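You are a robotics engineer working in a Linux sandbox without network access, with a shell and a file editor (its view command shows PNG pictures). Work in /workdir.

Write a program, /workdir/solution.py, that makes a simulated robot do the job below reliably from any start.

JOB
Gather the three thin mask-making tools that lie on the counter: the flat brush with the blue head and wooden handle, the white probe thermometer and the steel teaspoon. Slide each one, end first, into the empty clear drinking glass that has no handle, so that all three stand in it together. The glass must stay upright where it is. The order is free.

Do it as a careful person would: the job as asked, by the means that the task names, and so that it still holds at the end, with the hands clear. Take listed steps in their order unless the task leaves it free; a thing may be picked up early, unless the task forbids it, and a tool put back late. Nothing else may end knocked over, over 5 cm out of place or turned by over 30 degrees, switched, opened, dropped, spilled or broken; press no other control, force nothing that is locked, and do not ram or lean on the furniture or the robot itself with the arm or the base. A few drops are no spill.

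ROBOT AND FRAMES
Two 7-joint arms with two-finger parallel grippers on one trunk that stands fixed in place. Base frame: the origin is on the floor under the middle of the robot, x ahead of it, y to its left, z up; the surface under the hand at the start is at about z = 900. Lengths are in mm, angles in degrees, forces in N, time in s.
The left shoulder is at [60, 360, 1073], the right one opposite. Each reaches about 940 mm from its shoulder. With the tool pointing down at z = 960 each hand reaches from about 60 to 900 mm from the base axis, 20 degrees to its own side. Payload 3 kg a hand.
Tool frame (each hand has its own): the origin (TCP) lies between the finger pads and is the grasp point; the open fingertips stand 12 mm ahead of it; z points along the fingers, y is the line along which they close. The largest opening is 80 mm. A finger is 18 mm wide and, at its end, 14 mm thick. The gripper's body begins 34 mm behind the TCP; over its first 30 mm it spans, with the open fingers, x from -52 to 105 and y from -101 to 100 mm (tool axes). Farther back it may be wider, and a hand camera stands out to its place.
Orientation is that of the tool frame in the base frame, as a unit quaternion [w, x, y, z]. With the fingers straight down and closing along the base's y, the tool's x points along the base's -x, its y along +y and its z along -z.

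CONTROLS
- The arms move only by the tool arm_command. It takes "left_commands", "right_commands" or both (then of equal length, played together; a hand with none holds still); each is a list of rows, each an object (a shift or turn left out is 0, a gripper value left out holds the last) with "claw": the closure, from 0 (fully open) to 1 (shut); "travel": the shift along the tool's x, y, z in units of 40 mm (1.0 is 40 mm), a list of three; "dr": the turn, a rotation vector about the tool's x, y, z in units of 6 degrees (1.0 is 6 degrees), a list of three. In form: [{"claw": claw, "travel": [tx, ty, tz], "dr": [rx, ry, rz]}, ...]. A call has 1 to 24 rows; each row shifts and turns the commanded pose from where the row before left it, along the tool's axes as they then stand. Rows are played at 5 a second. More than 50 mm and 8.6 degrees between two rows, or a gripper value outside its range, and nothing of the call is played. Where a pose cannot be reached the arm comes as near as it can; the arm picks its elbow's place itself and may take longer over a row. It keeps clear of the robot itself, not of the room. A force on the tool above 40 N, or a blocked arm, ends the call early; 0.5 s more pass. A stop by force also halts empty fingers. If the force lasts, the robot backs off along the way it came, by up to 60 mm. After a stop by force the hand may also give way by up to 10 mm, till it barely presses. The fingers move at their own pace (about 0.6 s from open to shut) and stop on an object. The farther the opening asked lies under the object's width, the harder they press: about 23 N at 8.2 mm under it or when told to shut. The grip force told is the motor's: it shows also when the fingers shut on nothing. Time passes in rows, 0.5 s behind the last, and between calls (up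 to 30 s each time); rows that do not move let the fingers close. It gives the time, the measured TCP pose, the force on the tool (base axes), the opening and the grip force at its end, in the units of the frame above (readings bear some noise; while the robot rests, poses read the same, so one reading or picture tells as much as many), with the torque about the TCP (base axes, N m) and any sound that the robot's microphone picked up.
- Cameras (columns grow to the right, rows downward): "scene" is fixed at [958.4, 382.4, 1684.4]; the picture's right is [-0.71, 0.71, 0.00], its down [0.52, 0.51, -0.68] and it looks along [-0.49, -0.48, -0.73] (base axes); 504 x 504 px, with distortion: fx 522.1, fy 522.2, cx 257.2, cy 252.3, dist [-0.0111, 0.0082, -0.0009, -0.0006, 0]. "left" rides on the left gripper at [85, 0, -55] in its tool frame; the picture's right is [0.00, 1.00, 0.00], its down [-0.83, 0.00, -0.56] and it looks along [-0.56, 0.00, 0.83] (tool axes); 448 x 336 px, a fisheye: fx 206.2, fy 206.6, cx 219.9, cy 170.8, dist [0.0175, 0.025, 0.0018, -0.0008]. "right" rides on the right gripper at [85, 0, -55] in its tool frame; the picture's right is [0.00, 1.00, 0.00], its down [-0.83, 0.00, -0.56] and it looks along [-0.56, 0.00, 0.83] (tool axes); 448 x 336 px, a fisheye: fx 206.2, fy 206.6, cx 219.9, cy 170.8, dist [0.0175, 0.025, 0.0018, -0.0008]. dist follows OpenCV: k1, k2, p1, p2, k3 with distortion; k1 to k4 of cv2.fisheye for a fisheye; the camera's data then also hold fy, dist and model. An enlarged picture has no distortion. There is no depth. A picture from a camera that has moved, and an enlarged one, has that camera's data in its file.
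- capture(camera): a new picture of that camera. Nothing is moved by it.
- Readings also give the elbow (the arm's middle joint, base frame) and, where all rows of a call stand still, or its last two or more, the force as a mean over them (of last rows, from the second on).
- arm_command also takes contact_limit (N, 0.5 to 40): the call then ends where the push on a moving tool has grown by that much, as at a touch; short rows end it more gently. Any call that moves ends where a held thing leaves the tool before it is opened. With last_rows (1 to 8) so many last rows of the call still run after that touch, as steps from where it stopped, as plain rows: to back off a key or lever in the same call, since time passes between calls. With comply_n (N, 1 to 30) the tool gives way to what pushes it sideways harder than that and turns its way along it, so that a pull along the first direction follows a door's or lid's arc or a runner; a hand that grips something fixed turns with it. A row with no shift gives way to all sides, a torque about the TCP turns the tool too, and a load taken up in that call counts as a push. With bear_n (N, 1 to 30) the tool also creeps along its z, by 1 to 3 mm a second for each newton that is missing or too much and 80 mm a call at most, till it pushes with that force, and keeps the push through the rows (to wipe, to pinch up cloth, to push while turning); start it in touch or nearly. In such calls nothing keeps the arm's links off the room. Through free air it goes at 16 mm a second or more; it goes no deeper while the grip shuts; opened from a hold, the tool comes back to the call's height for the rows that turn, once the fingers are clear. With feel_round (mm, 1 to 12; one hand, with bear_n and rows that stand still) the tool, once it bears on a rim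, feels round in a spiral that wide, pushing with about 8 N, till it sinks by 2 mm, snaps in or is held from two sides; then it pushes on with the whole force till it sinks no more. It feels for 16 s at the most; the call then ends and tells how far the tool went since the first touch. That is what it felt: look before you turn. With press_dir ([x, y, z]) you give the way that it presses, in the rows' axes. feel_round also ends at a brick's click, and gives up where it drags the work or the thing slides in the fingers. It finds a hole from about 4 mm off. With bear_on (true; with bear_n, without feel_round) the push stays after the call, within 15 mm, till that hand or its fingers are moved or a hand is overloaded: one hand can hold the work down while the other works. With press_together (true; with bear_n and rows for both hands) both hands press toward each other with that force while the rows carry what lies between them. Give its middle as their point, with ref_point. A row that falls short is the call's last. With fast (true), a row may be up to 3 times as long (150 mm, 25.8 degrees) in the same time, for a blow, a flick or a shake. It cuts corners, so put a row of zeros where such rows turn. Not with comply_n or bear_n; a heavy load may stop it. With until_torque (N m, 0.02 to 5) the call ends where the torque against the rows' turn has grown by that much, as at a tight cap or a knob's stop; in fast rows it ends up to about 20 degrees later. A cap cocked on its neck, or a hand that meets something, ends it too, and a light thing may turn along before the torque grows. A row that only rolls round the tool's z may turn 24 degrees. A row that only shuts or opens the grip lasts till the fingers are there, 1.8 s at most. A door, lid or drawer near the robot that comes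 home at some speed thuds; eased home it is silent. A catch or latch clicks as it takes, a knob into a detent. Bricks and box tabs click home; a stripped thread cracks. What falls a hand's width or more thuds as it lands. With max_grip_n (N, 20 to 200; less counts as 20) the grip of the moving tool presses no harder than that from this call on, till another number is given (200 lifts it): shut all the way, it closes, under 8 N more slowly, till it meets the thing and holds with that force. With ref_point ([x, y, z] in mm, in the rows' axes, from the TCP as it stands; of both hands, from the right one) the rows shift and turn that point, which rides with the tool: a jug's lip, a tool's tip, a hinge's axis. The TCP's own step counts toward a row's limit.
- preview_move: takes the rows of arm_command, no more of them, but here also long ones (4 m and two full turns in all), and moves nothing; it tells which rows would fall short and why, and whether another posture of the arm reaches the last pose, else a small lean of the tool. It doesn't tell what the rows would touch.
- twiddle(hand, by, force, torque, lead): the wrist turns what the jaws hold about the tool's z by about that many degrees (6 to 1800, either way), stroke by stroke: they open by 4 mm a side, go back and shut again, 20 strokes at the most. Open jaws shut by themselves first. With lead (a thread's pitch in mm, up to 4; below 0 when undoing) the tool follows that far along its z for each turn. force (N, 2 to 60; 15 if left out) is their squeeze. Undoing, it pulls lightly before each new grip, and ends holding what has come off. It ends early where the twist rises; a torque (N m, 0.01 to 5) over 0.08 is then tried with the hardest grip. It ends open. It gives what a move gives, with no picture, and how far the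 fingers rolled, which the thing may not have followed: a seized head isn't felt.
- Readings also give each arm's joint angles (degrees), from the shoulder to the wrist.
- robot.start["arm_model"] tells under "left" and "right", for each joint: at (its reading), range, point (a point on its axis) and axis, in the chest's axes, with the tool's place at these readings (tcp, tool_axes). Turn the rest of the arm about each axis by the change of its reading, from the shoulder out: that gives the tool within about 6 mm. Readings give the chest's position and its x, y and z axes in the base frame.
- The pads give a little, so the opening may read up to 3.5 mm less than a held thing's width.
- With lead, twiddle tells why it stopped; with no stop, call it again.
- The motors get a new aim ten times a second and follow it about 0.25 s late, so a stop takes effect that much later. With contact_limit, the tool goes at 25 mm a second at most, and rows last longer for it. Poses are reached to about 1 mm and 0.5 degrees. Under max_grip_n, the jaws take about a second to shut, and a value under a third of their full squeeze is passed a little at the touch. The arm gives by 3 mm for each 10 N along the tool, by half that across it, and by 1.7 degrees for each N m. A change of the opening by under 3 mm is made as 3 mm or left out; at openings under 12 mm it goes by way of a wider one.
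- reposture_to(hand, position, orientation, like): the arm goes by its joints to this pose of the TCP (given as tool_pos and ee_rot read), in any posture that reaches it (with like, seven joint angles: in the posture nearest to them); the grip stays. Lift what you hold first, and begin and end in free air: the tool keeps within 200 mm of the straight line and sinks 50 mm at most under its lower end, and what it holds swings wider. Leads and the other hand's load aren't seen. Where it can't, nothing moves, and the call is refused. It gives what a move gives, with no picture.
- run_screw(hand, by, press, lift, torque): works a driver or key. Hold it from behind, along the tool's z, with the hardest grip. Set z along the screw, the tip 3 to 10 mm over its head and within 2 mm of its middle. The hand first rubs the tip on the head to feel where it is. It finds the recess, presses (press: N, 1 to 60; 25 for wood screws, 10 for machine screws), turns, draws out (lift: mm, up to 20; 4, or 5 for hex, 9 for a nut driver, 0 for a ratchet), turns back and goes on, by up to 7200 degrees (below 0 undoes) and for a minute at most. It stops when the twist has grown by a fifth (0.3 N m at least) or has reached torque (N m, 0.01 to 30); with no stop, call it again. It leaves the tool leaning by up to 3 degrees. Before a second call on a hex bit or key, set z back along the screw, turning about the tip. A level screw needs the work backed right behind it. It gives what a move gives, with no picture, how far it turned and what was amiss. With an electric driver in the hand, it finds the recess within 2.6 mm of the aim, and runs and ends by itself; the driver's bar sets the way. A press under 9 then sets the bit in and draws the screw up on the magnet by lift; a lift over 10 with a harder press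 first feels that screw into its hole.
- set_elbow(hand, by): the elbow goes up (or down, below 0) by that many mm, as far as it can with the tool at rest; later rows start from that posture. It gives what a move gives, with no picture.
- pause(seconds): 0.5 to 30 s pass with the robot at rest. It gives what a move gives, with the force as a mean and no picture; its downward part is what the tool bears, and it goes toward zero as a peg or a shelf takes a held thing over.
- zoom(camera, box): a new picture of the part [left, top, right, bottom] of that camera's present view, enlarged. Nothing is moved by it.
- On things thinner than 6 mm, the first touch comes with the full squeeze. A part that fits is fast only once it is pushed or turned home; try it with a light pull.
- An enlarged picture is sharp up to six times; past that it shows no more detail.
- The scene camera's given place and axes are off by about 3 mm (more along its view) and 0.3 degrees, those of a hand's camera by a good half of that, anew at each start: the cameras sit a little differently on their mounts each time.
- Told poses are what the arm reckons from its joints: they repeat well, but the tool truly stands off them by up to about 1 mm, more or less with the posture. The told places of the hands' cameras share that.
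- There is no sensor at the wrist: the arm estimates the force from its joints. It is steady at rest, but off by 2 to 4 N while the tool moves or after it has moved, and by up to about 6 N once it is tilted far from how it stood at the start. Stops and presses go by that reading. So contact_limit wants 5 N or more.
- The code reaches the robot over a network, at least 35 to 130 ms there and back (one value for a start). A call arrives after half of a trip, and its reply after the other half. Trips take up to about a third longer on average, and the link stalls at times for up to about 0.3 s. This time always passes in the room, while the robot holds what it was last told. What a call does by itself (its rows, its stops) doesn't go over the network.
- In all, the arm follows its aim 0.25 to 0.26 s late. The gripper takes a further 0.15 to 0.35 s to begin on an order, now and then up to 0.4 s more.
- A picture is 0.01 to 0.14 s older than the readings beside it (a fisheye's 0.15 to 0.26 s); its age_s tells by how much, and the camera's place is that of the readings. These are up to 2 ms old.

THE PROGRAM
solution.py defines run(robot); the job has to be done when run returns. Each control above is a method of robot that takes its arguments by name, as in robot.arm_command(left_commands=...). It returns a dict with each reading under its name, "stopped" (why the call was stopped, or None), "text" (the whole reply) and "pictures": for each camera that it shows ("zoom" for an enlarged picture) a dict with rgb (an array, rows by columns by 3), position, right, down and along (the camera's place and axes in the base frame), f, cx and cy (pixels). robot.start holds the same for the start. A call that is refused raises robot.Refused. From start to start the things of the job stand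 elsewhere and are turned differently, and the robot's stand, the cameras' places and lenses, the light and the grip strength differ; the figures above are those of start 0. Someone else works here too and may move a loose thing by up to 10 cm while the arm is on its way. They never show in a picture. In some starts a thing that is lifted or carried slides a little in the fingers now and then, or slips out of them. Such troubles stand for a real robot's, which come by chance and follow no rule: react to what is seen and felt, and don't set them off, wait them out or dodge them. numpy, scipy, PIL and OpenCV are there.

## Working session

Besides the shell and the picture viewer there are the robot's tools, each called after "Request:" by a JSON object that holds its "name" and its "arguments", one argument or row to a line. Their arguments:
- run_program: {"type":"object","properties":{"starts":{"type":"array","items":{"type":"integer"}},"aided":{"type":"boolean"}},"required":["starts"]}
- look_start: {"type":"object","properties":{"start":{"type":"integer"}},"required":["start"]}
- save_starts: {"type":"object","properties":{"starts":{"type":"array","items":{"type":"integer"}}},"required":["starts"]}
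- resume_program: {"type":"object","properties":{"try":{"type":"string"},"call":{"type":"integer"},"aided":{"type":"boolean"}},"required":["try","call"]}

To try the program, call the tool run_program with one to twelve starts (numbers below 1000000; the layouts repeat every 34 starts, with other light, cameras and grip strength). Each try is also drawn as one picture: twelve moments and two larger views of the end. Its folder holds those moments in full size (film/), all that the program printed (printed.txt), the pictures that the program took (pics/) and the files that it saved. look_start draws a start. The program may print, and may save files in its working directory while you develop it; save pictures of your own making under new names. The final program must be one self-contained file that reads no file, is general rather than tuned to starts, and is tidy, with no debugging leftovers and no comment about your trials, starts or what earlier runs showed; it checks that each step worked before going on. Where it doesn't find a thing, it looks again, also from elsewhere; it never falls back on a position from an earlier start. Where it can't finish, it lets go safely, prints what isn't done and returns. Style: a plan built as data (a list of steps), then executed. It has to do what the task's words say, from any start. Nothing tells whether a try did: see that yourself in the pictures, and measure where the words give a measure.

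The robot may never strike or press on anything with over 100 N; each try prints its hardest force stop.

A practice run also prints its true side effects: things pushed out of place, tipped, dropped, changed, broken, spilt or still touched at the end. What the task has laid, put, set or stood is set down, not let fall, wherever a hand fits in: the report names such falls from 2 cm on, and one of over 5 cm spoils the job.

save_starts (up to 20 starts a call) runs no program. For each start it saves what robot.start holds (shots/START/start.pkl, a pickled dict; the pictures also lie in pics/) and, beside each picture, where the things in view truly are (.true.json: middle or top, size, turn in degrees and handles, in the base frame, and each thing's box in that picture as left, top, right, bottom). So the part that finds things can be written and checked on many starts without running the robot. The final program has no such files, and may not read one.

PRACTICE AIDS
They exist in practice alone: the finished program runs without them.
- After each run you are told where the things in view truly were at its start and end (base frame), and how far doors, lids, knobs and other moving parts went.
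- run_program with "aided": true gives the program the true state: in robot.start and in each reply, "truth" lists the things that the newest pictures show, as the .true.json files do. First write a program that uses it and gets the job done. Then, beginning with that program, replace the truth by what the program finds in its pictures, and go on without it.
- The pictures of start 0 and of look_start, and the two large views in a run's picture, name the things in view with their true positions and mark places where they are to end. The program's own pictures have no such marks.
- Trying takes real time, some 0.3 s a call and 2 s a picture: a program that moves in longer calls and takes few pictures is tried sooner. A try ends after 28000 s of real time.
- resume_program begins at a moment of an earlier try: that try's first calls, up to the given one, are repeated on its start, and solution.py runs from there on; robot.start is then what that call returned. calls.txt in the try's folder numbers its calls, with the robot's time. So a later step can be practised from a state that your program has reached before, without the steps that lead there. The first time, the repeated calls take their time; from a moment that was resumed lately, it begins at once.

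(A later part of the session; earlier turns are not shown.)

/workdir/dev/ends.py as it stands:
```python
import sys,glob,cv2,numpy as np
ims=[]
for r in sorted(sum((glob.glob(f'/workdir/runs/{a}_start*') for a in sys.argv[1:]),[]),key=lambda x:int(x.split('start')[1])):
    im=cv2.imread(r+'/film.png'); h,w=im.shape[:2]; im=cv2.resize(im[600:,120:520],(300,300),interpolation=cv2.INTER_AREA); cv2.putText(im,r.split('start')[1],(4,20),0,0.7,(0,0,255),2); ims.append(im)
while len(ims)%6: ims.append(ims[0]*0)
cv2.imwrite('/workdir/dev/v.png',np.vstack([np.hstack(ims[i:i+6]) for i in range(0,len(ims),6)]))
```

View /workdir/dev/v.png

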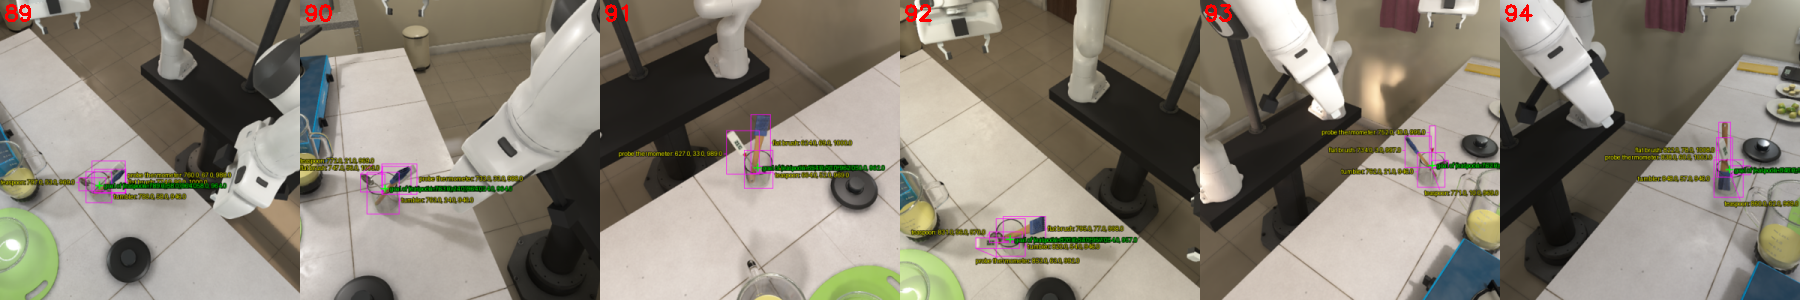

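Request:
{"name": "run_program", "arguments": {
  "starts": [95,96,97,98,99,100]
}}

```text
start 95: the program ran to its end; ended at 344 s after 141 calls; force stops 0; side effects: none; picture: runs/046_start95/film.png
truly, at the start (base frame, mm): flat brush middle [630.0, -17.0, 906.0], turned 76.0 degrees; tumbler middle [801.0, -1.0, 946.0], turned 162.0 degrees; probe thermometer middle [710.0, -269.0, 907.0], turned -162.0 degrees; teaspoon middle [651.0, 357.0, 907.0], turned 41.0 degrees
truly, at the end (base frame, mm): flat brush middle [784.0, -32.0, 1002.0], turned 67.0 degrees; tumbler middle [801.0, -1.0, 946.0], turned 162.0 degrees; probe thermometer middle [813.0, 31.0, 993.0], turned -79.0 degrees; teaspoon middle [800.0, -24.0, 971.0], turned -37.0 degrees
truly, parts that move: left cupboard door turns from 0 (shut) to 108 (open) degrees: 0 at the start, 0 to 0 on the way, 0 at the end; inner ring knob turns from 0 (shut) to 150 (open) degrees: 0 at the start, 0 to 0 on the way, 0 at the end; right cupboard door turns from 0 (shut) to 108 (open) degrees: 0 at the start, 0 to 0 on the way, 0 at the end; blender speed dial turns from 0 (shut) to 100 (open) degrees: 0 at the start, 0 to 0 on the way, 0 at the end
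Done: all three tools stand in the glass.

start 96: the program ran to its end; ended at 290 s after 126 calls; force stops 0; side effects: none; picture: runs/046_start96/film.png
truly, at the start (base frame, mm): flat brush middle [682.0, -149.0, 906.0], turned 2.0 degrees; tumbler middle [714.0, -61.0, 946.0], turned 27.0 degrees; probe thermometer middle [865.0, -145.0, 907.0], turned 86.0 degrees; teaspoon middle [705.0, 219.0, 907.0], turned -149.0 degrees
truly, at the end (base frame, mm): flat brush middle [713.0, -37.0, 1006.0], turned -91.0 degrees; tumbler middle [714.0, -61.0, 946.0], turned 27.0 degrees; probe thermometer middle [731.0, -35.0, 989.0], turned -137.0 degrees; teaspoon middle [727.0, -49.0, 970.0], turned -8.0 degrees
truly, parts that move: left cupboard door turns from 0 (shut) to 108 (open) degrees: 0 at the start, 0 to 0 on the way, 0 at the end; right cupboard door turns from 0 (shut) to 108 (open) degrees: 0 at the start, 0 to 0 on the way, 0 at the end; inner ring knob turns from 0 (shut) to 150 (open) degrees: 0 at the start, 0 to 0 on the way, 0 at the end
Done: all three tools stand in the glass.

start 97: the program ran to its end; ended at 312 s after 128 calls; force stops 0; side effects: none; picture: runs/046_start97/film.png
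truly, at the start (base frame, mm): flat brush middle [612.0, -124.0, 906.0], turned -166.0 degrees; tumbler middle [656.0, -11.0, 946.0], turned 130.0 degrees; probe thermometer middle [765.0, -365.0, 907.0], turned -6.0 degrees; teaspoon middle [648.0, 175.0, 907.0], turned 174.0 degrees
truly, at the end (base frame, mm): flat brush middle [687.0, 0.0, 1001.0], turned 41.0 degrees; tumbler middle [656.0, -11.0, 946.0], turned 130.0 degrees; probe thermometer middle [635.0, -34.0, 989.0], turned 64.0 degrees; teaspoon middle [661.0, -2.0, 969.0], turned 48.0 degrees
truly, parts that move: right cupboard door turns from 0 (shut) to 108 (open) degrees: 0 at the start, 0 to 0 on the way, 0 at the end; inner ring knob turns from 0 (shut) to 150 (open) degrees: 0 at the start, 0 to 0 on the way, 0 at the end; outer ring knob turns from 0 (shut) to 150 (open) degrees: 0 at the start, 0 to 0 on the way, 0 at the end
Done: all three tools stand in the glass.

start 98: the program ran to its end; ended at 491 s after 210 calls; force stops 0; side effects: none; picture: runs/046_start98/film.png
truly, at the start (base frame, mm): flat brush middle [661.0, -117.0, 906.0], turned 59.0 degrees; tumbler middle [857.0, -37.0, 946.0], turned -36.0 degrees; probe thermometer middle [638.0, -427.0, 907.0], turned -139.0 degrees; teaspoon middle [611.0, 97.0, 907.0], turned 87.0 degrees; blender lid middle [905.0, 200.0, 922.0], turned -90.0 degrees
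truly, at the end (base frame, mm): flat brush middle [836.0, -10.0, 998.0], turned 112.0 degrees; tumbler middle [857.0, -37.0, 946.0], turned -36.0 degrees; probe thermometer middle [891.0, -35.0, 992.0], turned 154.0 degrees; teaspoon middle [868.0, -39.0, 969.0], turned -38.0 degrees
truly, parts that move: blender speed dial turns from 0 (shut) to 100 (open) degrees: 0 at the start, 0 to 0 on the way, 0 at the end; inner ring knob turns from 0 (shut) to 150 (open) degrees: 0 at the start, 0 to 0 on the way, 0 at the end; right cupboard door turns from 0 (shut) to 108 (open) degrees: 0 at the start, 0 to 0 on the way, 0 at the end; outer ring knob turns from 0 (shut) to 150 (open) degrees: 0 at the start, 0 to 0 on the way, 0 at the end
Trouble: stopped in row 4 (right hand): the held thing left the tool; the commanded pose is now the measured one
Trouble: stopped in row 4 (right hand): the held thing left the tool; the commanded pose is now the measured one
Done: all three tools stand in the glass.

start 99: the program ran to its end; ended at 369 s after 164 calls; force stops 0; side effects: none; picture: runs/046_start99/film.png
truly, at the start (base frame, mm): flat brush middle [809.0, -154.0, 906.0], turned 136.0 degrees; tumbler middle [856.0, 13.0, 946.0], turned -118.0 degrees; probe thermometer middle [685.0, -491.0, 907.0], turned -173.0 degrees; teaspoon middle [776.0, 285.0, 907.0], turned 76.0 degrees; blender lid middle [905.0, 200.0, 922.0], turned -90.0 degrees
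truly, at the end (base frame, mm): flat brush middle [838.0, 42.0, 998.0], turned 109.0 degrees; tumbler middle [856.0, 13.0, 946.0], turned -118.0 degrees; probe thermometer middle [891.0, 20.0, 993.0], turned 160.0 degrees; teaspoon middle [868.0, 14.0, 969.0], turned -33.0 degrees
truly, parts that move: blender speed dial turns from 0 (shut) to 100 (open) degrees: 0 at the start, 0 to 0 on the way, 0 at the end; left cupboard door turns from 0 (shut) to 108 (open) degrees: 0 at the start, 0 to 0 on the way, 0 at the end; inner ring knob turns from 0 (shut) to 150 (open) degrees: 0 at the start, 0 to 0 on the way, 0 at the end; right cupboard door turns from 0 (shut) to 108 (open) degrees: 0 at the start, 0 to 0 on the way, 0 at the end; outer ring knob turns from 0 (shut) to 150 (open) degrees: 0 at the start, 0 to 0 on the way, 0 at the end; blender drive coupling turns from 0 (shut) to 360 (open) degrees: -0 at the start, -0 to -0 on the way, -0 at the end
Done: all three tools stand in the glass.

start 100: the program ran to its end; ended at 344 s after 134 calls; force stops 0; side effects: none; picture: runs/046_start100/film.png
truly, at the start (base frame, mm): flat brush middle [629.0, -124.0, 906.0], turned 107.0 degrees; tumbler middle [793.0, -92.0, 946.0], turned -85.0 degrees; probe thermometer middle [705.0, -450.0, 907.0], turned 119.0 degrees; teaspoon middle [649.0, 264.0, 907.0], turned -104.0 degrees
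truly, at the end (base frame, mm): flat brush middle [772.0, -65.0, 998.0], turned 117.0 degrees; tumbler middle [793.0, -92.0, 946.0], turned -85.0 degrees; probe thermometer middle [779.0, -121.0, 990.0], turned 45.0 degrees; teaspoon middle [805.0, -90.0, 969.0], turned -28.0 degrees
truly, parts that move: left cupboard door turns from 0 (shut) to 108 (open) degrees: 0 at the start, 0 to 0 on the way, 0 at the end; inner ring knob turns from 0 (shut) to 150 (open) degrees: 0 at the start, 0 to 0 on the way, 0 at the end; blender speed dial turns from 0 (shut) to 100 (open) degrees: 0 at the start, 0 to 0 on the way, 0 at the end; right cupboard door turns from 0 (shut) to 108 (open) degrees: 0 at the start, 0 to 0 on the way, 0 at the end; outer ring knob turns from 0 (shut) to 150 (open) degrees: 0 at the start, 0 to 0 on the way, 0 at the end
Done: all three tools stand in the glass.
```

```bash
cd /workdir && python3 dev/ends.py 046
```

```text
(no output)
```

View /workdir/dev/v.png

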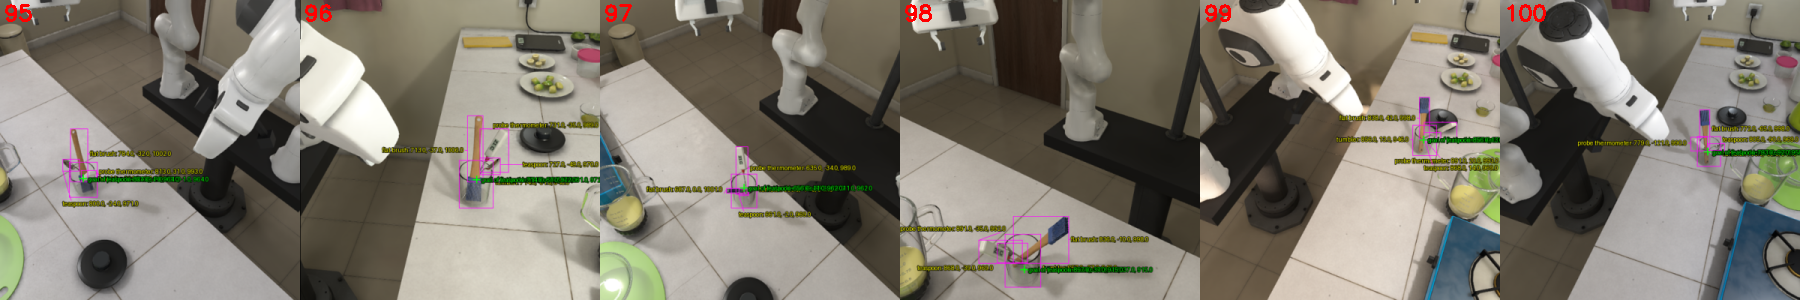

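Request:
{"name": "run_program", "arguments": {
  "starts": [101,102,103,104,105]
}}

```text
start 101: the program ran to its end; ended at 322 s after 125 calls; force stops 0; side effects: none; picture: runs/047_start101/film.png
truly, at the start (base frame, mm): flat brush middle [723.0, -4.0, 906.0], turned -178.0 degrees; tumbler middle [614.0, 101.0, 946.0], turned 49.0 degrees; probe thermometer middle [688.0, -406.0, 907.0], turned -15.0 degrees; teaspoon middle [623.0, 417.0, 907.0], turned -128.0 degrees
truly, at the end (base frame, mm): flat brush middle [579.0, 97.0, 999.0], turned -155.0 degrees; tumbler middle [614.0, 101.0, 946.0], turned 49.0 degrees; probe thermometer middle [636.0, 98.0, 996.0], turned -167.0 degrees; teaspoon middle [624.0, 100.0, 969.0], turned 5.0 degrees
truly, parts that move: left cupboard door turns from 0 (shut) to 108 (open) degrees: 0 at the start, 0 to 0 on the way, 0 at the end; inner ring knob turns from 0 (shut) to 150 (open) degrees: 0 at the start, 0 to 0 on the way, 0 at the end; right cupboard door turns from 0 (shut) to 108 (open) degrees: 0 at the start, 0 to 0 on the way, 0 at the end; outer ring knob turns from 0 (shut) to 150 (open) degrees: 0 at the start, 0 to 0 on the way, 0 at the end
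Done: all three tools stand in the glass.

start 102: the program ran to its end; ended at 403 s after 166 calls; force stops 0; side effects: none; picture: runs/047_start102/film.png
truly, at the start (base frame, mm): flat brush middle [616.0, -39.0, 906.0], turned -168.0 degrees; tumbler middle [790.0, -89.0, 946.0], turned 34.0 degrees; probe thermometer middle [618.0, -365.0, 907.0], turned -28.0 degrees; teaspoon middle [607.0, 169.0, 907.0], turned 11.0 degrees; blender lid middle [855.0, 250.0, 922.0], turned -90.0 degrees
truly, at the end (base frame, mm): flat brush middle [773.0, -58.0, 1000.0], turned 99.0 degrees; tumbler middle [790.0, -89.0, 946.0], turned 34.0 degrees; probe thermometer middle [759.0, -92.0, 988.0], turned -5.0 degrees; teaspoon middle [799.0, -94.0, 969.0], turned -43.0 degrees
truly, parts that move: left cupboard door turns from 0 (shut) to 108 (open) degrees: 0 at the start, 0 to 0 on the way, 0 at the end; inner ring knob turns from 0 (shut) to 150 (open) degrees: 0 at the start, 0 to 0 on the way, 0 at the end; right cupboard door turns from 0 (shut) to 108 (open) degrees: 0 at the start, 0 to 0 on the way, 0 at the end
Trouble: stopped in row 4 (left hand): the held thing left the tool; the commanded pose is now the measured one
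Done: all three tools stand in the glass.

start 103: the program ran to its end; ended at 328 s after 127 calls; force stops 0; side effects: none; picture: runs/047_start103/film.png
truly, at the start (base frame, mm): flat brush middle [672.0, -5.0, 906.0], turned 75.0 degrees; tumbler middle [835.0, 110.0, 946.0], turned 88.0 degrees; probe thermometer middle [622.0, -225.0, 907.0], turned -22.0 degrees; teaspoon middle [583.0, 443.0, 907.0], turned -5.0 degrees
truly, at the end (base frame, mm): flat brush middle [803.0, 97.0, 999.0], turned -140.0 degrees; tumbler middle [835.0, 110.0, 946.0], turned 88.0 degrees; probe thermometer middle [822.0, 138.0, 988.0], turned -53.0 degrees; teaspoon middle [845.0, 104.0, 969.0], turned -10.0 degrees
truly, parts that move: left cupboard door turns from 0 (shut) to 108 (open) degrees: 0 at the start, 0 to 0 on the way, 0 at the end; blender speed dial turns from 0 (shut) to 100 (open) degrees: 0 at the start, 0 to 0 on the way, 0 at the end; blender drive coupling turns from 0 (shut) to 360 (open) degrees: -0 at the start, -0 to -0 on the way, -0 at the end; right cupboard door turns from 0 (shut) to 108 (open) degrees: 0 at the start, 0 to 0 on the way, 0 at the end; inner ring knob turns from 0 (shut) to 150 (open) degrees: 0 at the start, 0 to 0 on the way, 0 at the end
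Done: all three tools stand in the glass.

start 104: the program ran to its end; ended at 349 s after 141 calls; force stops 0; side effects: none; picture: runs/047_start104/film.png
truly, at the start (base frame, mm): flat brush middle [639.0, -158.0, 906.0], turned -6.0 degrees; tumbler middle [626.0, -11.0, 946.0], turned -35.0 degrees; probe thermometer middle [635.0, -309.0, 907.0], turned -96.0 degrees; teaspoon middle [594.0, 353.0, 907.0], turned -16.0 degrees
truly, at the end (base frame, mm): flat brush middle [652.0, 14.0, 1001.0], turned 22.0 degrees; tumbler middle [626.0, -11.0, 946.0], turned -35.0 degrees; probe thermometer middle [595.0, -16.0, 989.0], turned -3.0 degrees; teaspoon middle [636.0, -10.0, 969.0], turned 9.0 degrees
truly, parts that move: left cupboard door turns from 0 (shut) to 108 (open) degrees: 0 at the start, 0 to 0 on the way, 0 at the end; inner ring knob turns from 0 (shut) to 150 (open) degrees: 0 at the start, 0 to 0 on the way, 0 at the end; right cupboard door turns from 0 (shut) to 108 (open) degrees: 0 at the start, 0 to 0 on the way, 0 at the end
Done: all three tools stand in the glass.

start 105: the program ran to its end; ended at 324 s after 125 calls; force stops 0; side effects: none; picture: runs/047_start105/film.png
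truly, at the start (base frame, mm): flat brush middle [505.0, -53.0, 906.0], turned -86.0 degrees; tumbler middle [661.0, 182.0, 946.0], turned -65.0 degrees; probe thermometer middle [726.0, -394.0, 907.0], turned -44.0 degrees; teaspoon middle [607.0, 40.0, 907.0], turned -62.0 degrees; blender lid middle [805.0, 250.0, 922.0], turned -90.0 degrees; inner ring knob middle [871.0, -394.0, 958.0], turned to 0.0 degrees (shut 0.0, open 150.0)
truly, at the end (base frame, mm): flat brush middle [626.0, 186.0, 999.0], turned 156.0 degrees; tumbler middle [661.0, 182.0, 946.0], turned -65.0 degrees; probe thermometer middle [661.0, 151.0, 988.0], turned 83.0 degrees; teaspoon middle [667.0, 191.0, 969.0], turned 26.0 degrees
truly, parts that move: inner ring knob turns from 0 (shut) to 150 (open) degrees: 0 at the start, 0 to 0 on the way, 0 at the end; right cupboard door turns from 0 (shut) to 108 (open) degrees: 0 at the start, 0 to 0 on the way, 0 at the end; blender speed dial turns from 0 (shut) to 100 (open) degrees: 0 at the start, 0 to 0 on the way, 0 at the end; outer ring knob turns from 0 (shut) to 150 (open) degrees: 0 at the start, 0 to 0 on the way, 0 at the end
Done: all three tools stand in the glass.
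```

Request:
{"name": "run_program", "arguments": {
  "starts": [106,107,108,109,110]
}}

```text
start 106: the program ran to its end; ended at 403 s after 169 calls; force stops 0; side effects: none; picture: runs/048_start106/film.png
truly, at the start (base frame, mm): flat brush middle [628.0, -40.0, 906.0], turned -81.0 degrees; tumbler middle [746.0, 39.0, 946.0], turned 22.0 degrees; probe thermometer middle [722.0, -285.0, 907.0], turned -145.0 degrees; teaspoon middle [611.0, 232.0, 907.0], turned 7.0 degrees
truly, at the end (base frame, mm): flat brush middle [779.0, 44.0, 1001.0], turned 32.0 degrees; tumbler middle [746.0, 39.0, 946.0], turned 22.0 degrees; probe thermometer middle [748.0, 71.0, 990.0], turned -114.0 degrees; teaspoon middle [753.0, 51.0, 970.0], turned 23.0 degrees
truly, parts that move: left cupboard door turns from 0 (shut) to 108 (open) degrees: 0 at the start, 0 to 0 on the way, 0 at the end; inner ring knob turns from 0 (shut) to 150 (open) degrees: 0 at the start, 0 to 0 on the way, 0 at the end; right cupboard door turns from 0 (shut) to 108 (open) degrees: 0 at the start, 0 to 0 on the way, 0 at the end; outer ring knob turns from 0 (shut) to 150 (open) degrees: 0 at the start, 0 to 0 on the way, 0 at the end
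Trouble: stopped in row 6 (left hand): the held thing left the tool; the commanded pose is now the measured one
Done: all three tools stand in the glass.

start 107: the program ran to its end; ended at 328 s after 139 calls; force stops 0; side effects: none; picture: runs/048_start107/film.png
truly, at the start (base frame, mm): flat brush middle [803.0, -89.0, 906.0], turned 43.0 degrees; tumbler middle [788.0, 76.0, 946.0], turned -20.0 degrees; probe thermometer middle [792.0, -448.0, 907.0], turned -148.0 degrees; teaspoon middle [785.0, 220.0, 907.0], turned -98.0 degrees
truly, at the end (base frame, mm): flat brush middle [821.0, 75.0, 1000.0], turned 17.0 degrees; tumbler middle [788.0, 76.0, 946.0], turned -20.0 degrees; probe thermometer middle [801.0, 106.0, 990.0], turned -134.0 degrees; teaspoon middle [798.0, 88.0, 970.0], turned 16.0 degrees
truly, parts that move: blender speed dial turns from 0 (shut) to 100 (open) degrees: 0 at the start, 0 to 0 on the way, 0 at the end; inner ring knob turns from 0 (shut) to 150 (open) degrees: 0 at the start, 0 to 0 on the way, 0 at the end; outer ring knob turns from 0 (shut) to 150 (open) degrees: 0 at the start, 0 to 0 on the way, 0 at the end
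Done: all three tools stand in the glass.

start 108: the program ran to its end; ended at 333 s after 126 calls; force stops 0; side effects: none; picture: runs/048_start108/film.png
truly, at the start (base frame, mm): flat brush middle [632.0, -70.0, 906.0], turned -39.0 degrees; tumbler middle [792.0, 14.0, 946.0], turned -128.0 degrees; probe thermometer middle [787.0, -349.0, 907.0], turned -43.0 degrees; teaspoon middle [619.0, 412.0, 907.0], turned 137.0 degrees
truly, at the end (base frame, mm): flat brush middle [782.0, 47.0, 997.0], turned 96.0 degrees; tumbler middle [792.0, 14.0, 946.0], turned -128.0 degrees; probe thermometer middle [781.0, -16.0, 989.0], turned 52.0 degrees; teaspoon middle [805.0, 15.0, 969.0], turned -36.0 degrees
truly, parts that move: left cupboard door turns from 0 (shut) to 108 (open) degrees: 0 at the start, 0 to 0 on the way, 0 at the end; blender speed dial turns from 0 (shut) to 100 (open) degrees: 0 at the start, 0 to 0 on the way, 0 at the end; inner ring knob turns from 0 (shut) to 150 (open) degrees: 0 at the start, 0 to 0 on the way, 0 at the end; right cupboard door turns from 0 (shut) to 108 (open) degrees: 0 at the start, 0 to 0 on the way, 0 at the end; outer ring knob turns from 0 (shut) to 150 (open) degrees: 0 at the start, 0 to 0 on the way, 0 at the end
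Done: all three tools stand in the glass.

start 109: the program ran to its end; ended at 370 s after 143 calls; force stops 0; side effects: none; picture: runs/048_start109/film.png
truly, at the start (base frame, mm): flat brush middle [658.0, -264.0, 906.0], turned 179.0 degrees; tumbler middle [734.0, 118.0, 946.0], turned 14.0 degrees; probe thermometer middle [632.0, 11.0, 907.0], turned 172.0 degrees; teaspoon middle [611.0, 415.0, 907.0], turned 30.0 degrees; inner ring knob middle [921.0, -344.0, 958.0], turned to 0.0 degrees (shut 0.0, open 150.0); blender jug middle [961.0, -117.0, 1011.0], turned -15.0 degrees
truly, at the end (base frame, mm): flat brush middle [766.0, 111.0, 1002.0], turned 13.0 degrees; tumbler middle [734.0, 118.0, 946.0], turned 14.0 degrees; probe thermometer middle [703.0, 118.0, 989.0], turned 17.0 degrees; teaspoon middle [744.0, 123.0, 969.0], turned 10.0 degrees
truly, parts that move: inner ring knob turns from 0 (shut) to 150 (open) degrees: 0 at the start, 0 to 0 on the way, 0 at the end; left cupboard door turns from 0 (shut) to 108 (open) degrees: 0 at the start, 0 to 0 on the way, 0 at the end; blender speed dial turns from 0 (shut) to 100 (open) degrees: 0 at the start, 0 to 0 on the way, 0 at the end; right cupboard door turns from 0 (shut) to 108 (open) degrees: 0 at the start, 0 to 0 on the way, 0 at the end
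Done: all three tools stand in the glass.

start 110: the program ran to its end; ended at 672 s after 301 calls; force stops 0; side effects: none; picture: runs/048_start110/film.png
truly, at the start (base frame, mm): flat brush middle [808.0, -54.0, 906.0], turned 92.0 degrees; tumbler middle [655.0, 38.0, 946.0], turned -159.0 degrees; probe thermometer middle [725.0, -306.0, 907.0], turned -49.0 degrees; teaspoon middle [627.0, 337.0, 907.0], turned -121.0 degrees; blender lid middle [855.0, 250.0, 922.0], turned -90.0 degrees
truly, at the end (base frame, mm): flat brush middle [688.0, 38.0, 996.0], turned 0.0 degrees; tumbler middle [655.0, 38.0, 946.0], turned -159.0 degrees; probe thermometer middle [677.0, 48.0, 996.0], turned 177.0 degrees; teaspoon middle [639.0, 40.0, 970.0], turned 121.0 degrees
truly, parts that move: left cupboard door turns from 0 (shut) to 108 (open) degrees: 0 at the start, 0 to 0 on the way, 0 at the end; inner ring knob turns from 0 (shut) to 150 (open) degrees: 0 at the start, 0 to 0 on the way, 0 at the end; blender speed dial turns from 0 (shut) to 100 (open) degrees: 0 at the start, 0 to 0 on the way, 0 at the end
Trouble: stopped in row 7 (left hand): the held thing left the tool; the commanded pose is now the measured one
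Trouble: stopped in row 6 (left hand): the held thing left the tool; the commanded pose is now the measured one
Trouble: stopped in row 4 (left hand): the held thing left the tool; the commanded pose is now the measured one
Trouble: stopped in row 4 (right hand): the held thing left the tool; the commanded pose is now the measured one
Done: all three tools stand in the glass.
```

```bash
cd /workdir && python3 dev/ends.py 047 048 && md5sum solution.py && for d in runs/04[3-8]_start*; do printf "%s slips=%s other=%s\n" $d $(grep -c "left the tool" $d/printed.txt) $(grep -v "left the tool" $d/printed.txt | grep -vc "^Done"); done; ls runs/048_start110 | head; grep -n "left the tool" -B1 runs/048_start110/calls.txt | cut -c1-260; grep -n "left the tool" runs/048_start106/calls.txt | cut -c1-260
```

```text
26205109f7130d7da9597234fe6efa29  solution.py
runs/043_start77 slips=0 other=0
runs/043_start78 slips=0 other=0
runs/043_start79 slips=0 other=0
runs/043_start80 slips=0 other=0
runs/043_start81 slips=1 other=0
runs/043_start82 slips=0 other=0
runs/044_start83 slips=0 other=0
runs/044_start84 slips=0 other=0
runs/044_start85 slips=0 other=0
runs/044_start86 slips=0 other=0
runs/044_start87 slips=5 other=0
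runs/044_start88 slips=0 other=0
runs/045_start89 slips=1 other=0
runs/045_start90 slips=0 other=0
runs/045_start91 slips=1 other=0
runs/045_start92 slips=0 other=0
runs/045_start93 slips=1 other=0
runs/045_start94 slips=0 other=0
runs/046_start100 slips=0 other=0
runs/046_start95 slips=0 other=0
runs/046_start96 slips=0 other=0
runs/046_start97 slips=0 other=0
runs/046_start98 slips=2 other=0
runs/046_start99 slips=0 other=0
runs/047_start101 slips=0 other=0
runs/047_start102 slips=1 other=0
runs/047_start103 slips=0 other=0
runs/047_start104 slips=0 other=0
runs/047_start105 slips=0 other=0
runs/048_start106 slips=1 other=0
runs/048_start107 slips=0 other=0
runs/048_start108 slips=0 other=0
runs/048_start109 slips=0 other=0
runs/048_start110 slips=4 other=0
calls.txt
film
film.png
pics
printed.txt
solution.py
```

View /workdir/dev/v.png

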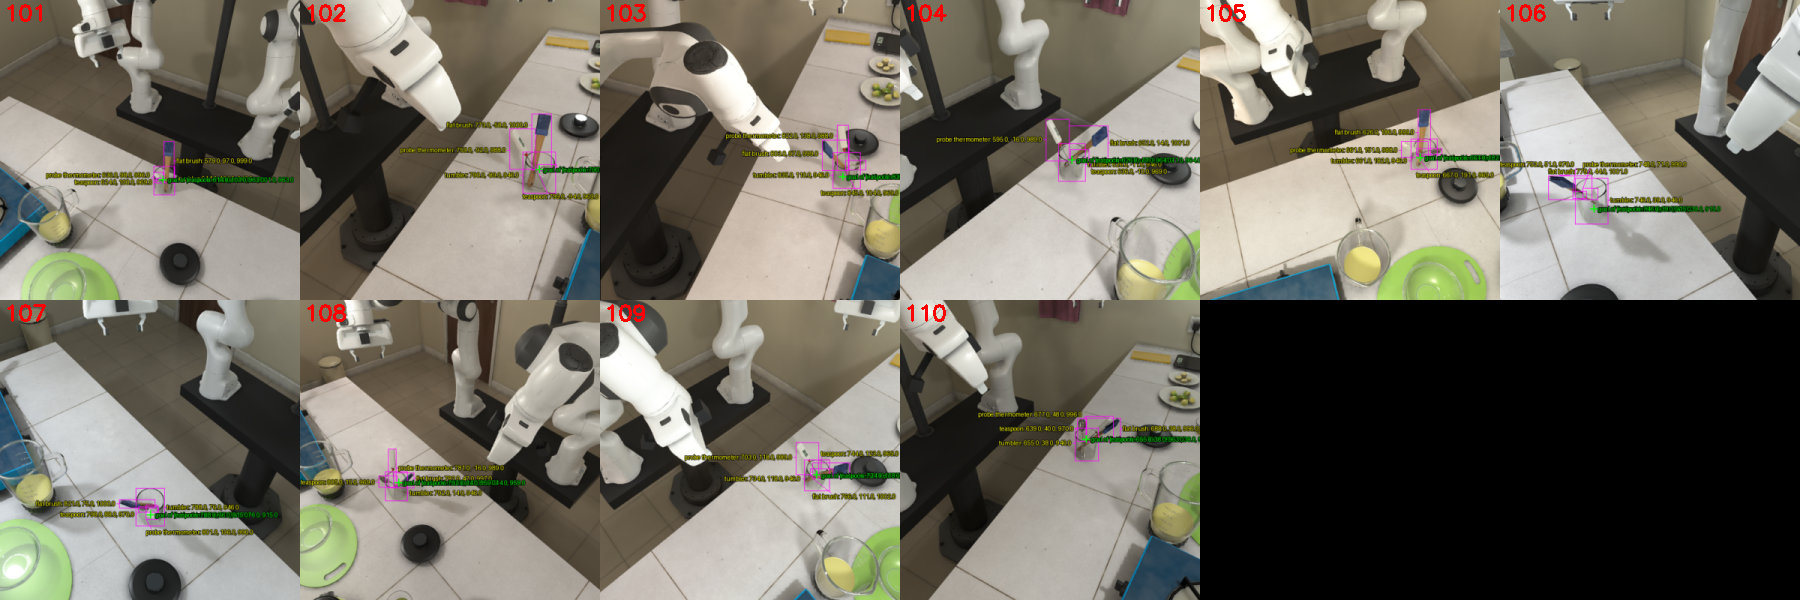

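View /workdir/runs/048_start110/film.png

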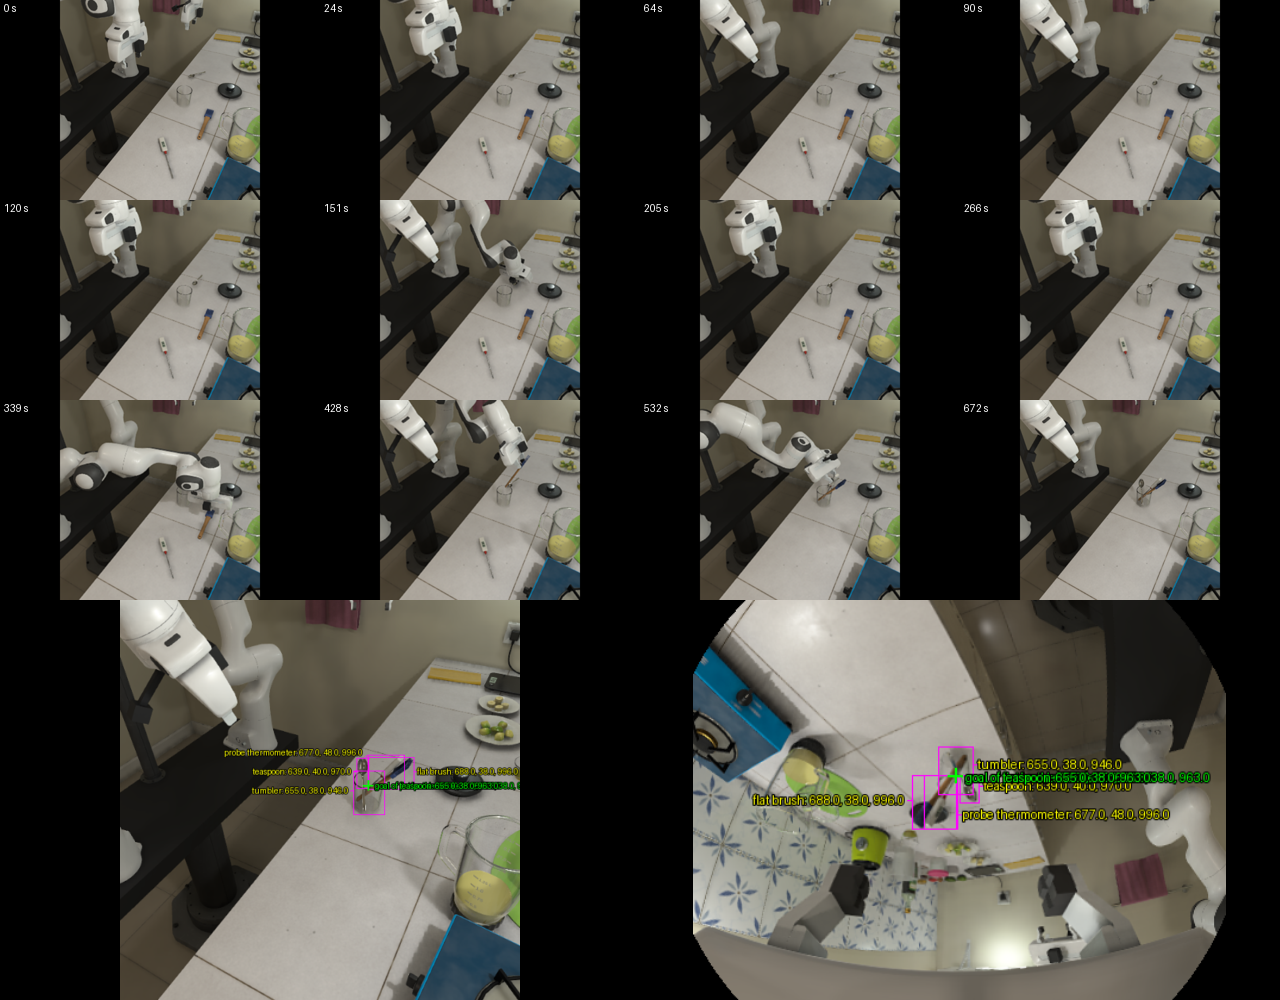

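```bash
cd /workdir && sed -n 1,110p runs/048_start110/calls.txt | cut -c1-200 | grep -v zoom | head -70; ls runs/048_start110/pics | head -8; ls runs/048_start110/pics | wc -l
```

```text
1 1.6 s pause
2 3.1 s arm_command
3 4.4 s arm_command
25 38.2 s arm_command
26 40.9 s arm_command
30 63.5 s arm_command
31 66.7 s arm_command
33 70.4 s arm_command
34 72.2 s arm_command
35 74.7 s arm_command
36 75.5 s arm_command
38 77.4 s arm_command
39 78.8 s arm_command
43 83.7 s arm_command
44 85.3 s pause
45 87.1 s arm_command
46 90.5 s arm_command
47 92.1 s arm_command
48 94.8 s arm_command
70 124.9 s arm_command
71 127.6 s arm_command
75 142.4 s arm_command
76 145.6 s arm_command
78 148.9 s arm_command
79 150.7 s arm_command
80 152.9 s arm_command
81 153.7 s arm_command
83 155.6 s arm_command
84 157.0 s arm_command
88 161.9 s arm_command
89 163.5 s pause
90 165.3 s arm_command
91 168.3 s arm_command
92 169.7 s arm_command
93 172.5 s arm_command
000_left.json
000_left.png
000_right.json
000_right.png
000_scene.json
000_scene.png
004_zoom.json
004_zoom.png
358
```

```bash
cd /workdir && grep -n "^class \|^def \|    def " solution.py | sed -n 45,200p
```

```text
373:    def links(self, joints):
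380:    def cover(self, joints):
391:def project(picture, points):
407:def aimed(position, target):
414:class Cameras:
417:    def __init__(self, body, arms):
421:    def robot_shape(self):
425:    def shoot(self, camera, centre, radius):
441:    def views(self, cameras, centres, radius):
466:def blurred(image, sigma):
470:def percent(shares):
474:def robot_depth(picture, shape, stride):
495:class View:
499:    def __init__(self, camera, picture, robot_shape, target):
514:    def find_edges(logs):
529:    def edges(self, tolerance):
539:    def square(self, width):
542:    def amount(self, colour):
554:    def spots(self, colour, tolerance):
562:    def blank_out(self, cover):
567:    def locate(self, points):
571:    def index(self, pixels, distance):
578:    def match(self, figure, poses, tolerance):
600:def ring(radius, height, count=36):
605:def patch(xs, ys, z):
609:class Figure:
617:    def __init__(self, axis, middles, half_axes, roundness, weights, lines=(), patches=()):
628:    def nodes(self, eyes):
638:def tool_figure(tool, stress, lines, patches):
649:def vessel_figure(foot, mouth, weight, lines, patches=()):
682:def agreement(views, figure, poses, tolerance):
690:def support(views, figure, poses, tolerance):
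696:def quality(views, figure, at, tolerance=4):
702:def climb(score, start, spread, tolerances):
713:def peaks(values, places, count, apart):
722:def fit(views, figure, posed, candidates, spread, doubt=lambda parameters: 0, keep=3):
724:    def score(parameters, tolerance):
737:def on_counter(parameters):
743:def spots_round(centre, reach, step):
747:def find_round(views, figure, centre, reach):
752:def find_kitchenware(views, centre, reach):
762:def mark_of(tool, lies):
766:def find_lying(views, tool, attitude, spots, expected=None):
782:def find_between_fingers(views, grip, lies):
787:    def posed(rows):
795:def find_standing(views, tool, glass, end, last=None):
797:    def posed(rows):
804:    def doubt(rows):
815:def find_held(views, grip, hand):
820:    def posed(rows):
828:def seen_as(views, colour, points):
838:def apart(rows, others, distance):
843:def find_edge(views):
850:def find_clutter(views, edge):
868:class Eyes:
871:    def __init__(self, cameras, world):
876:    def corrected(self, views):
882:    def look(self, cameras, centre, radius):
885:    def place_glass(self, views, centre, reach):
901:    def survey(self):
921:    def seek(self, tool, views, spots):
923:        def best_of(views, spots, expected=None):
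941:    def seek_near(self, tool, centre):
944:    def look_again(self, tool, side):
958:    def straddled(self, grip):
966:    def look_at_held(self, grip, hand):
977:    def glass_unmoved(self):
982:    def inspect_glass(self):
996:    def see_standing(self, views, tool):
1017:def shortfall(value, least, ample, weight):
1023:class Grip:
1033:    def kind(self):
1037:    def width(self):
1041:    def opening(self):
1045:    def loosened(self):
1050:    def load(self):
1055:def grips_of(tool, attitude, side, holds):
1070:def presses_of(tool, attitude):
1079:def varied(grips, count):
1089:def stands_of(tool, end):
1116:def slides_to(tool, end, stands):
1130:class Planner:
1133:    def __init__(self, start, world):
1141:    def arm_cost(self, side, followed, obstacles, least_slack=5):
1148:    def landing_costs(self, side, tool, hands, openings):
1156:    def picks(self, tool, lies, holds):
1167:    def slides(self, tool, end):
1193:    def hindrance(self, tool, tops):
1205:    def insertions(self, grip, slides, limit=120):
1232:    def way_down(self, side, tool, hand, opening):
1237:    def has_way(self, grip, lies, slides=()):
1248:    def best_grip(self, tool, lies):
1262:    def shifting_grip(self, tool, lies):
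1268:    def crowding(self, tool, places):
1276:    def best_drag(self, tool, lies):
1297:    def rests(self, grip):
1312:    def best_rests(self, grip):
1314:        def whole_cost(rest):
1320:    def transit(self, side, joints, first, last, opening, obstacles, load=None):
1337:        def clear(gaps, gaps_at_ends, ample):
1357:class Body:
1360:    def __init__(self, robot):
1364:    def call(self, control, **arguments):
1372:    def hand(self, side):
1376:    def joints(self, side):
1379:    def opening(self, side):
1382:    def shut_on_nothing(self, side):
1385:    def move(self, side, way, step=35.0, angle=7.0, **options):
1405:    def open_to(self, side, width):
1408:    def reposture(self, side, goal, joints):
1422:class Job:
1425:    def __init__(self, robot):
1439:    def must(self, stopped):
1443:    def note_arms(self):
1448:    def holds(self, side):
1451:    def way_to(self, side, goal, tool=None):
1456:    def follow(self, side, way):
1459:    def travel(self, side, goal, tool=None):
1466:    def stand_by(self, side, goal):
1478:    def post(self, side):
1483:    def wait_at_post(self, side):
1487:    def lowest_first(self):
1492:    def survey(self):
1506:    def inspect_glass(self):
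1512:    def check_hold(self):
1520:    def touch_down(self, side, hand):
1528:    def straddle(self, grip):
1551:    def pinch(self, tool, choose):
1573:    def release(self):
1581:    def take(self, tool):
1584:    def take_to_move(self, tool):
1587:    def drag(self, tool):
1611:    def lay_down(self, tool):
1629:    def bring(self, tool):
1652:    def slide_in(self, tool):
1669:    def let_go(self, tool):
1673:    def confirm(self, tool):
1680:    def note_setback(self, tool):
1685:    def recover(self):
1695:    def take_stock(self):
1702:    def give_up(self):
1711:def make_plan(job):
1729:def run(robot):
```

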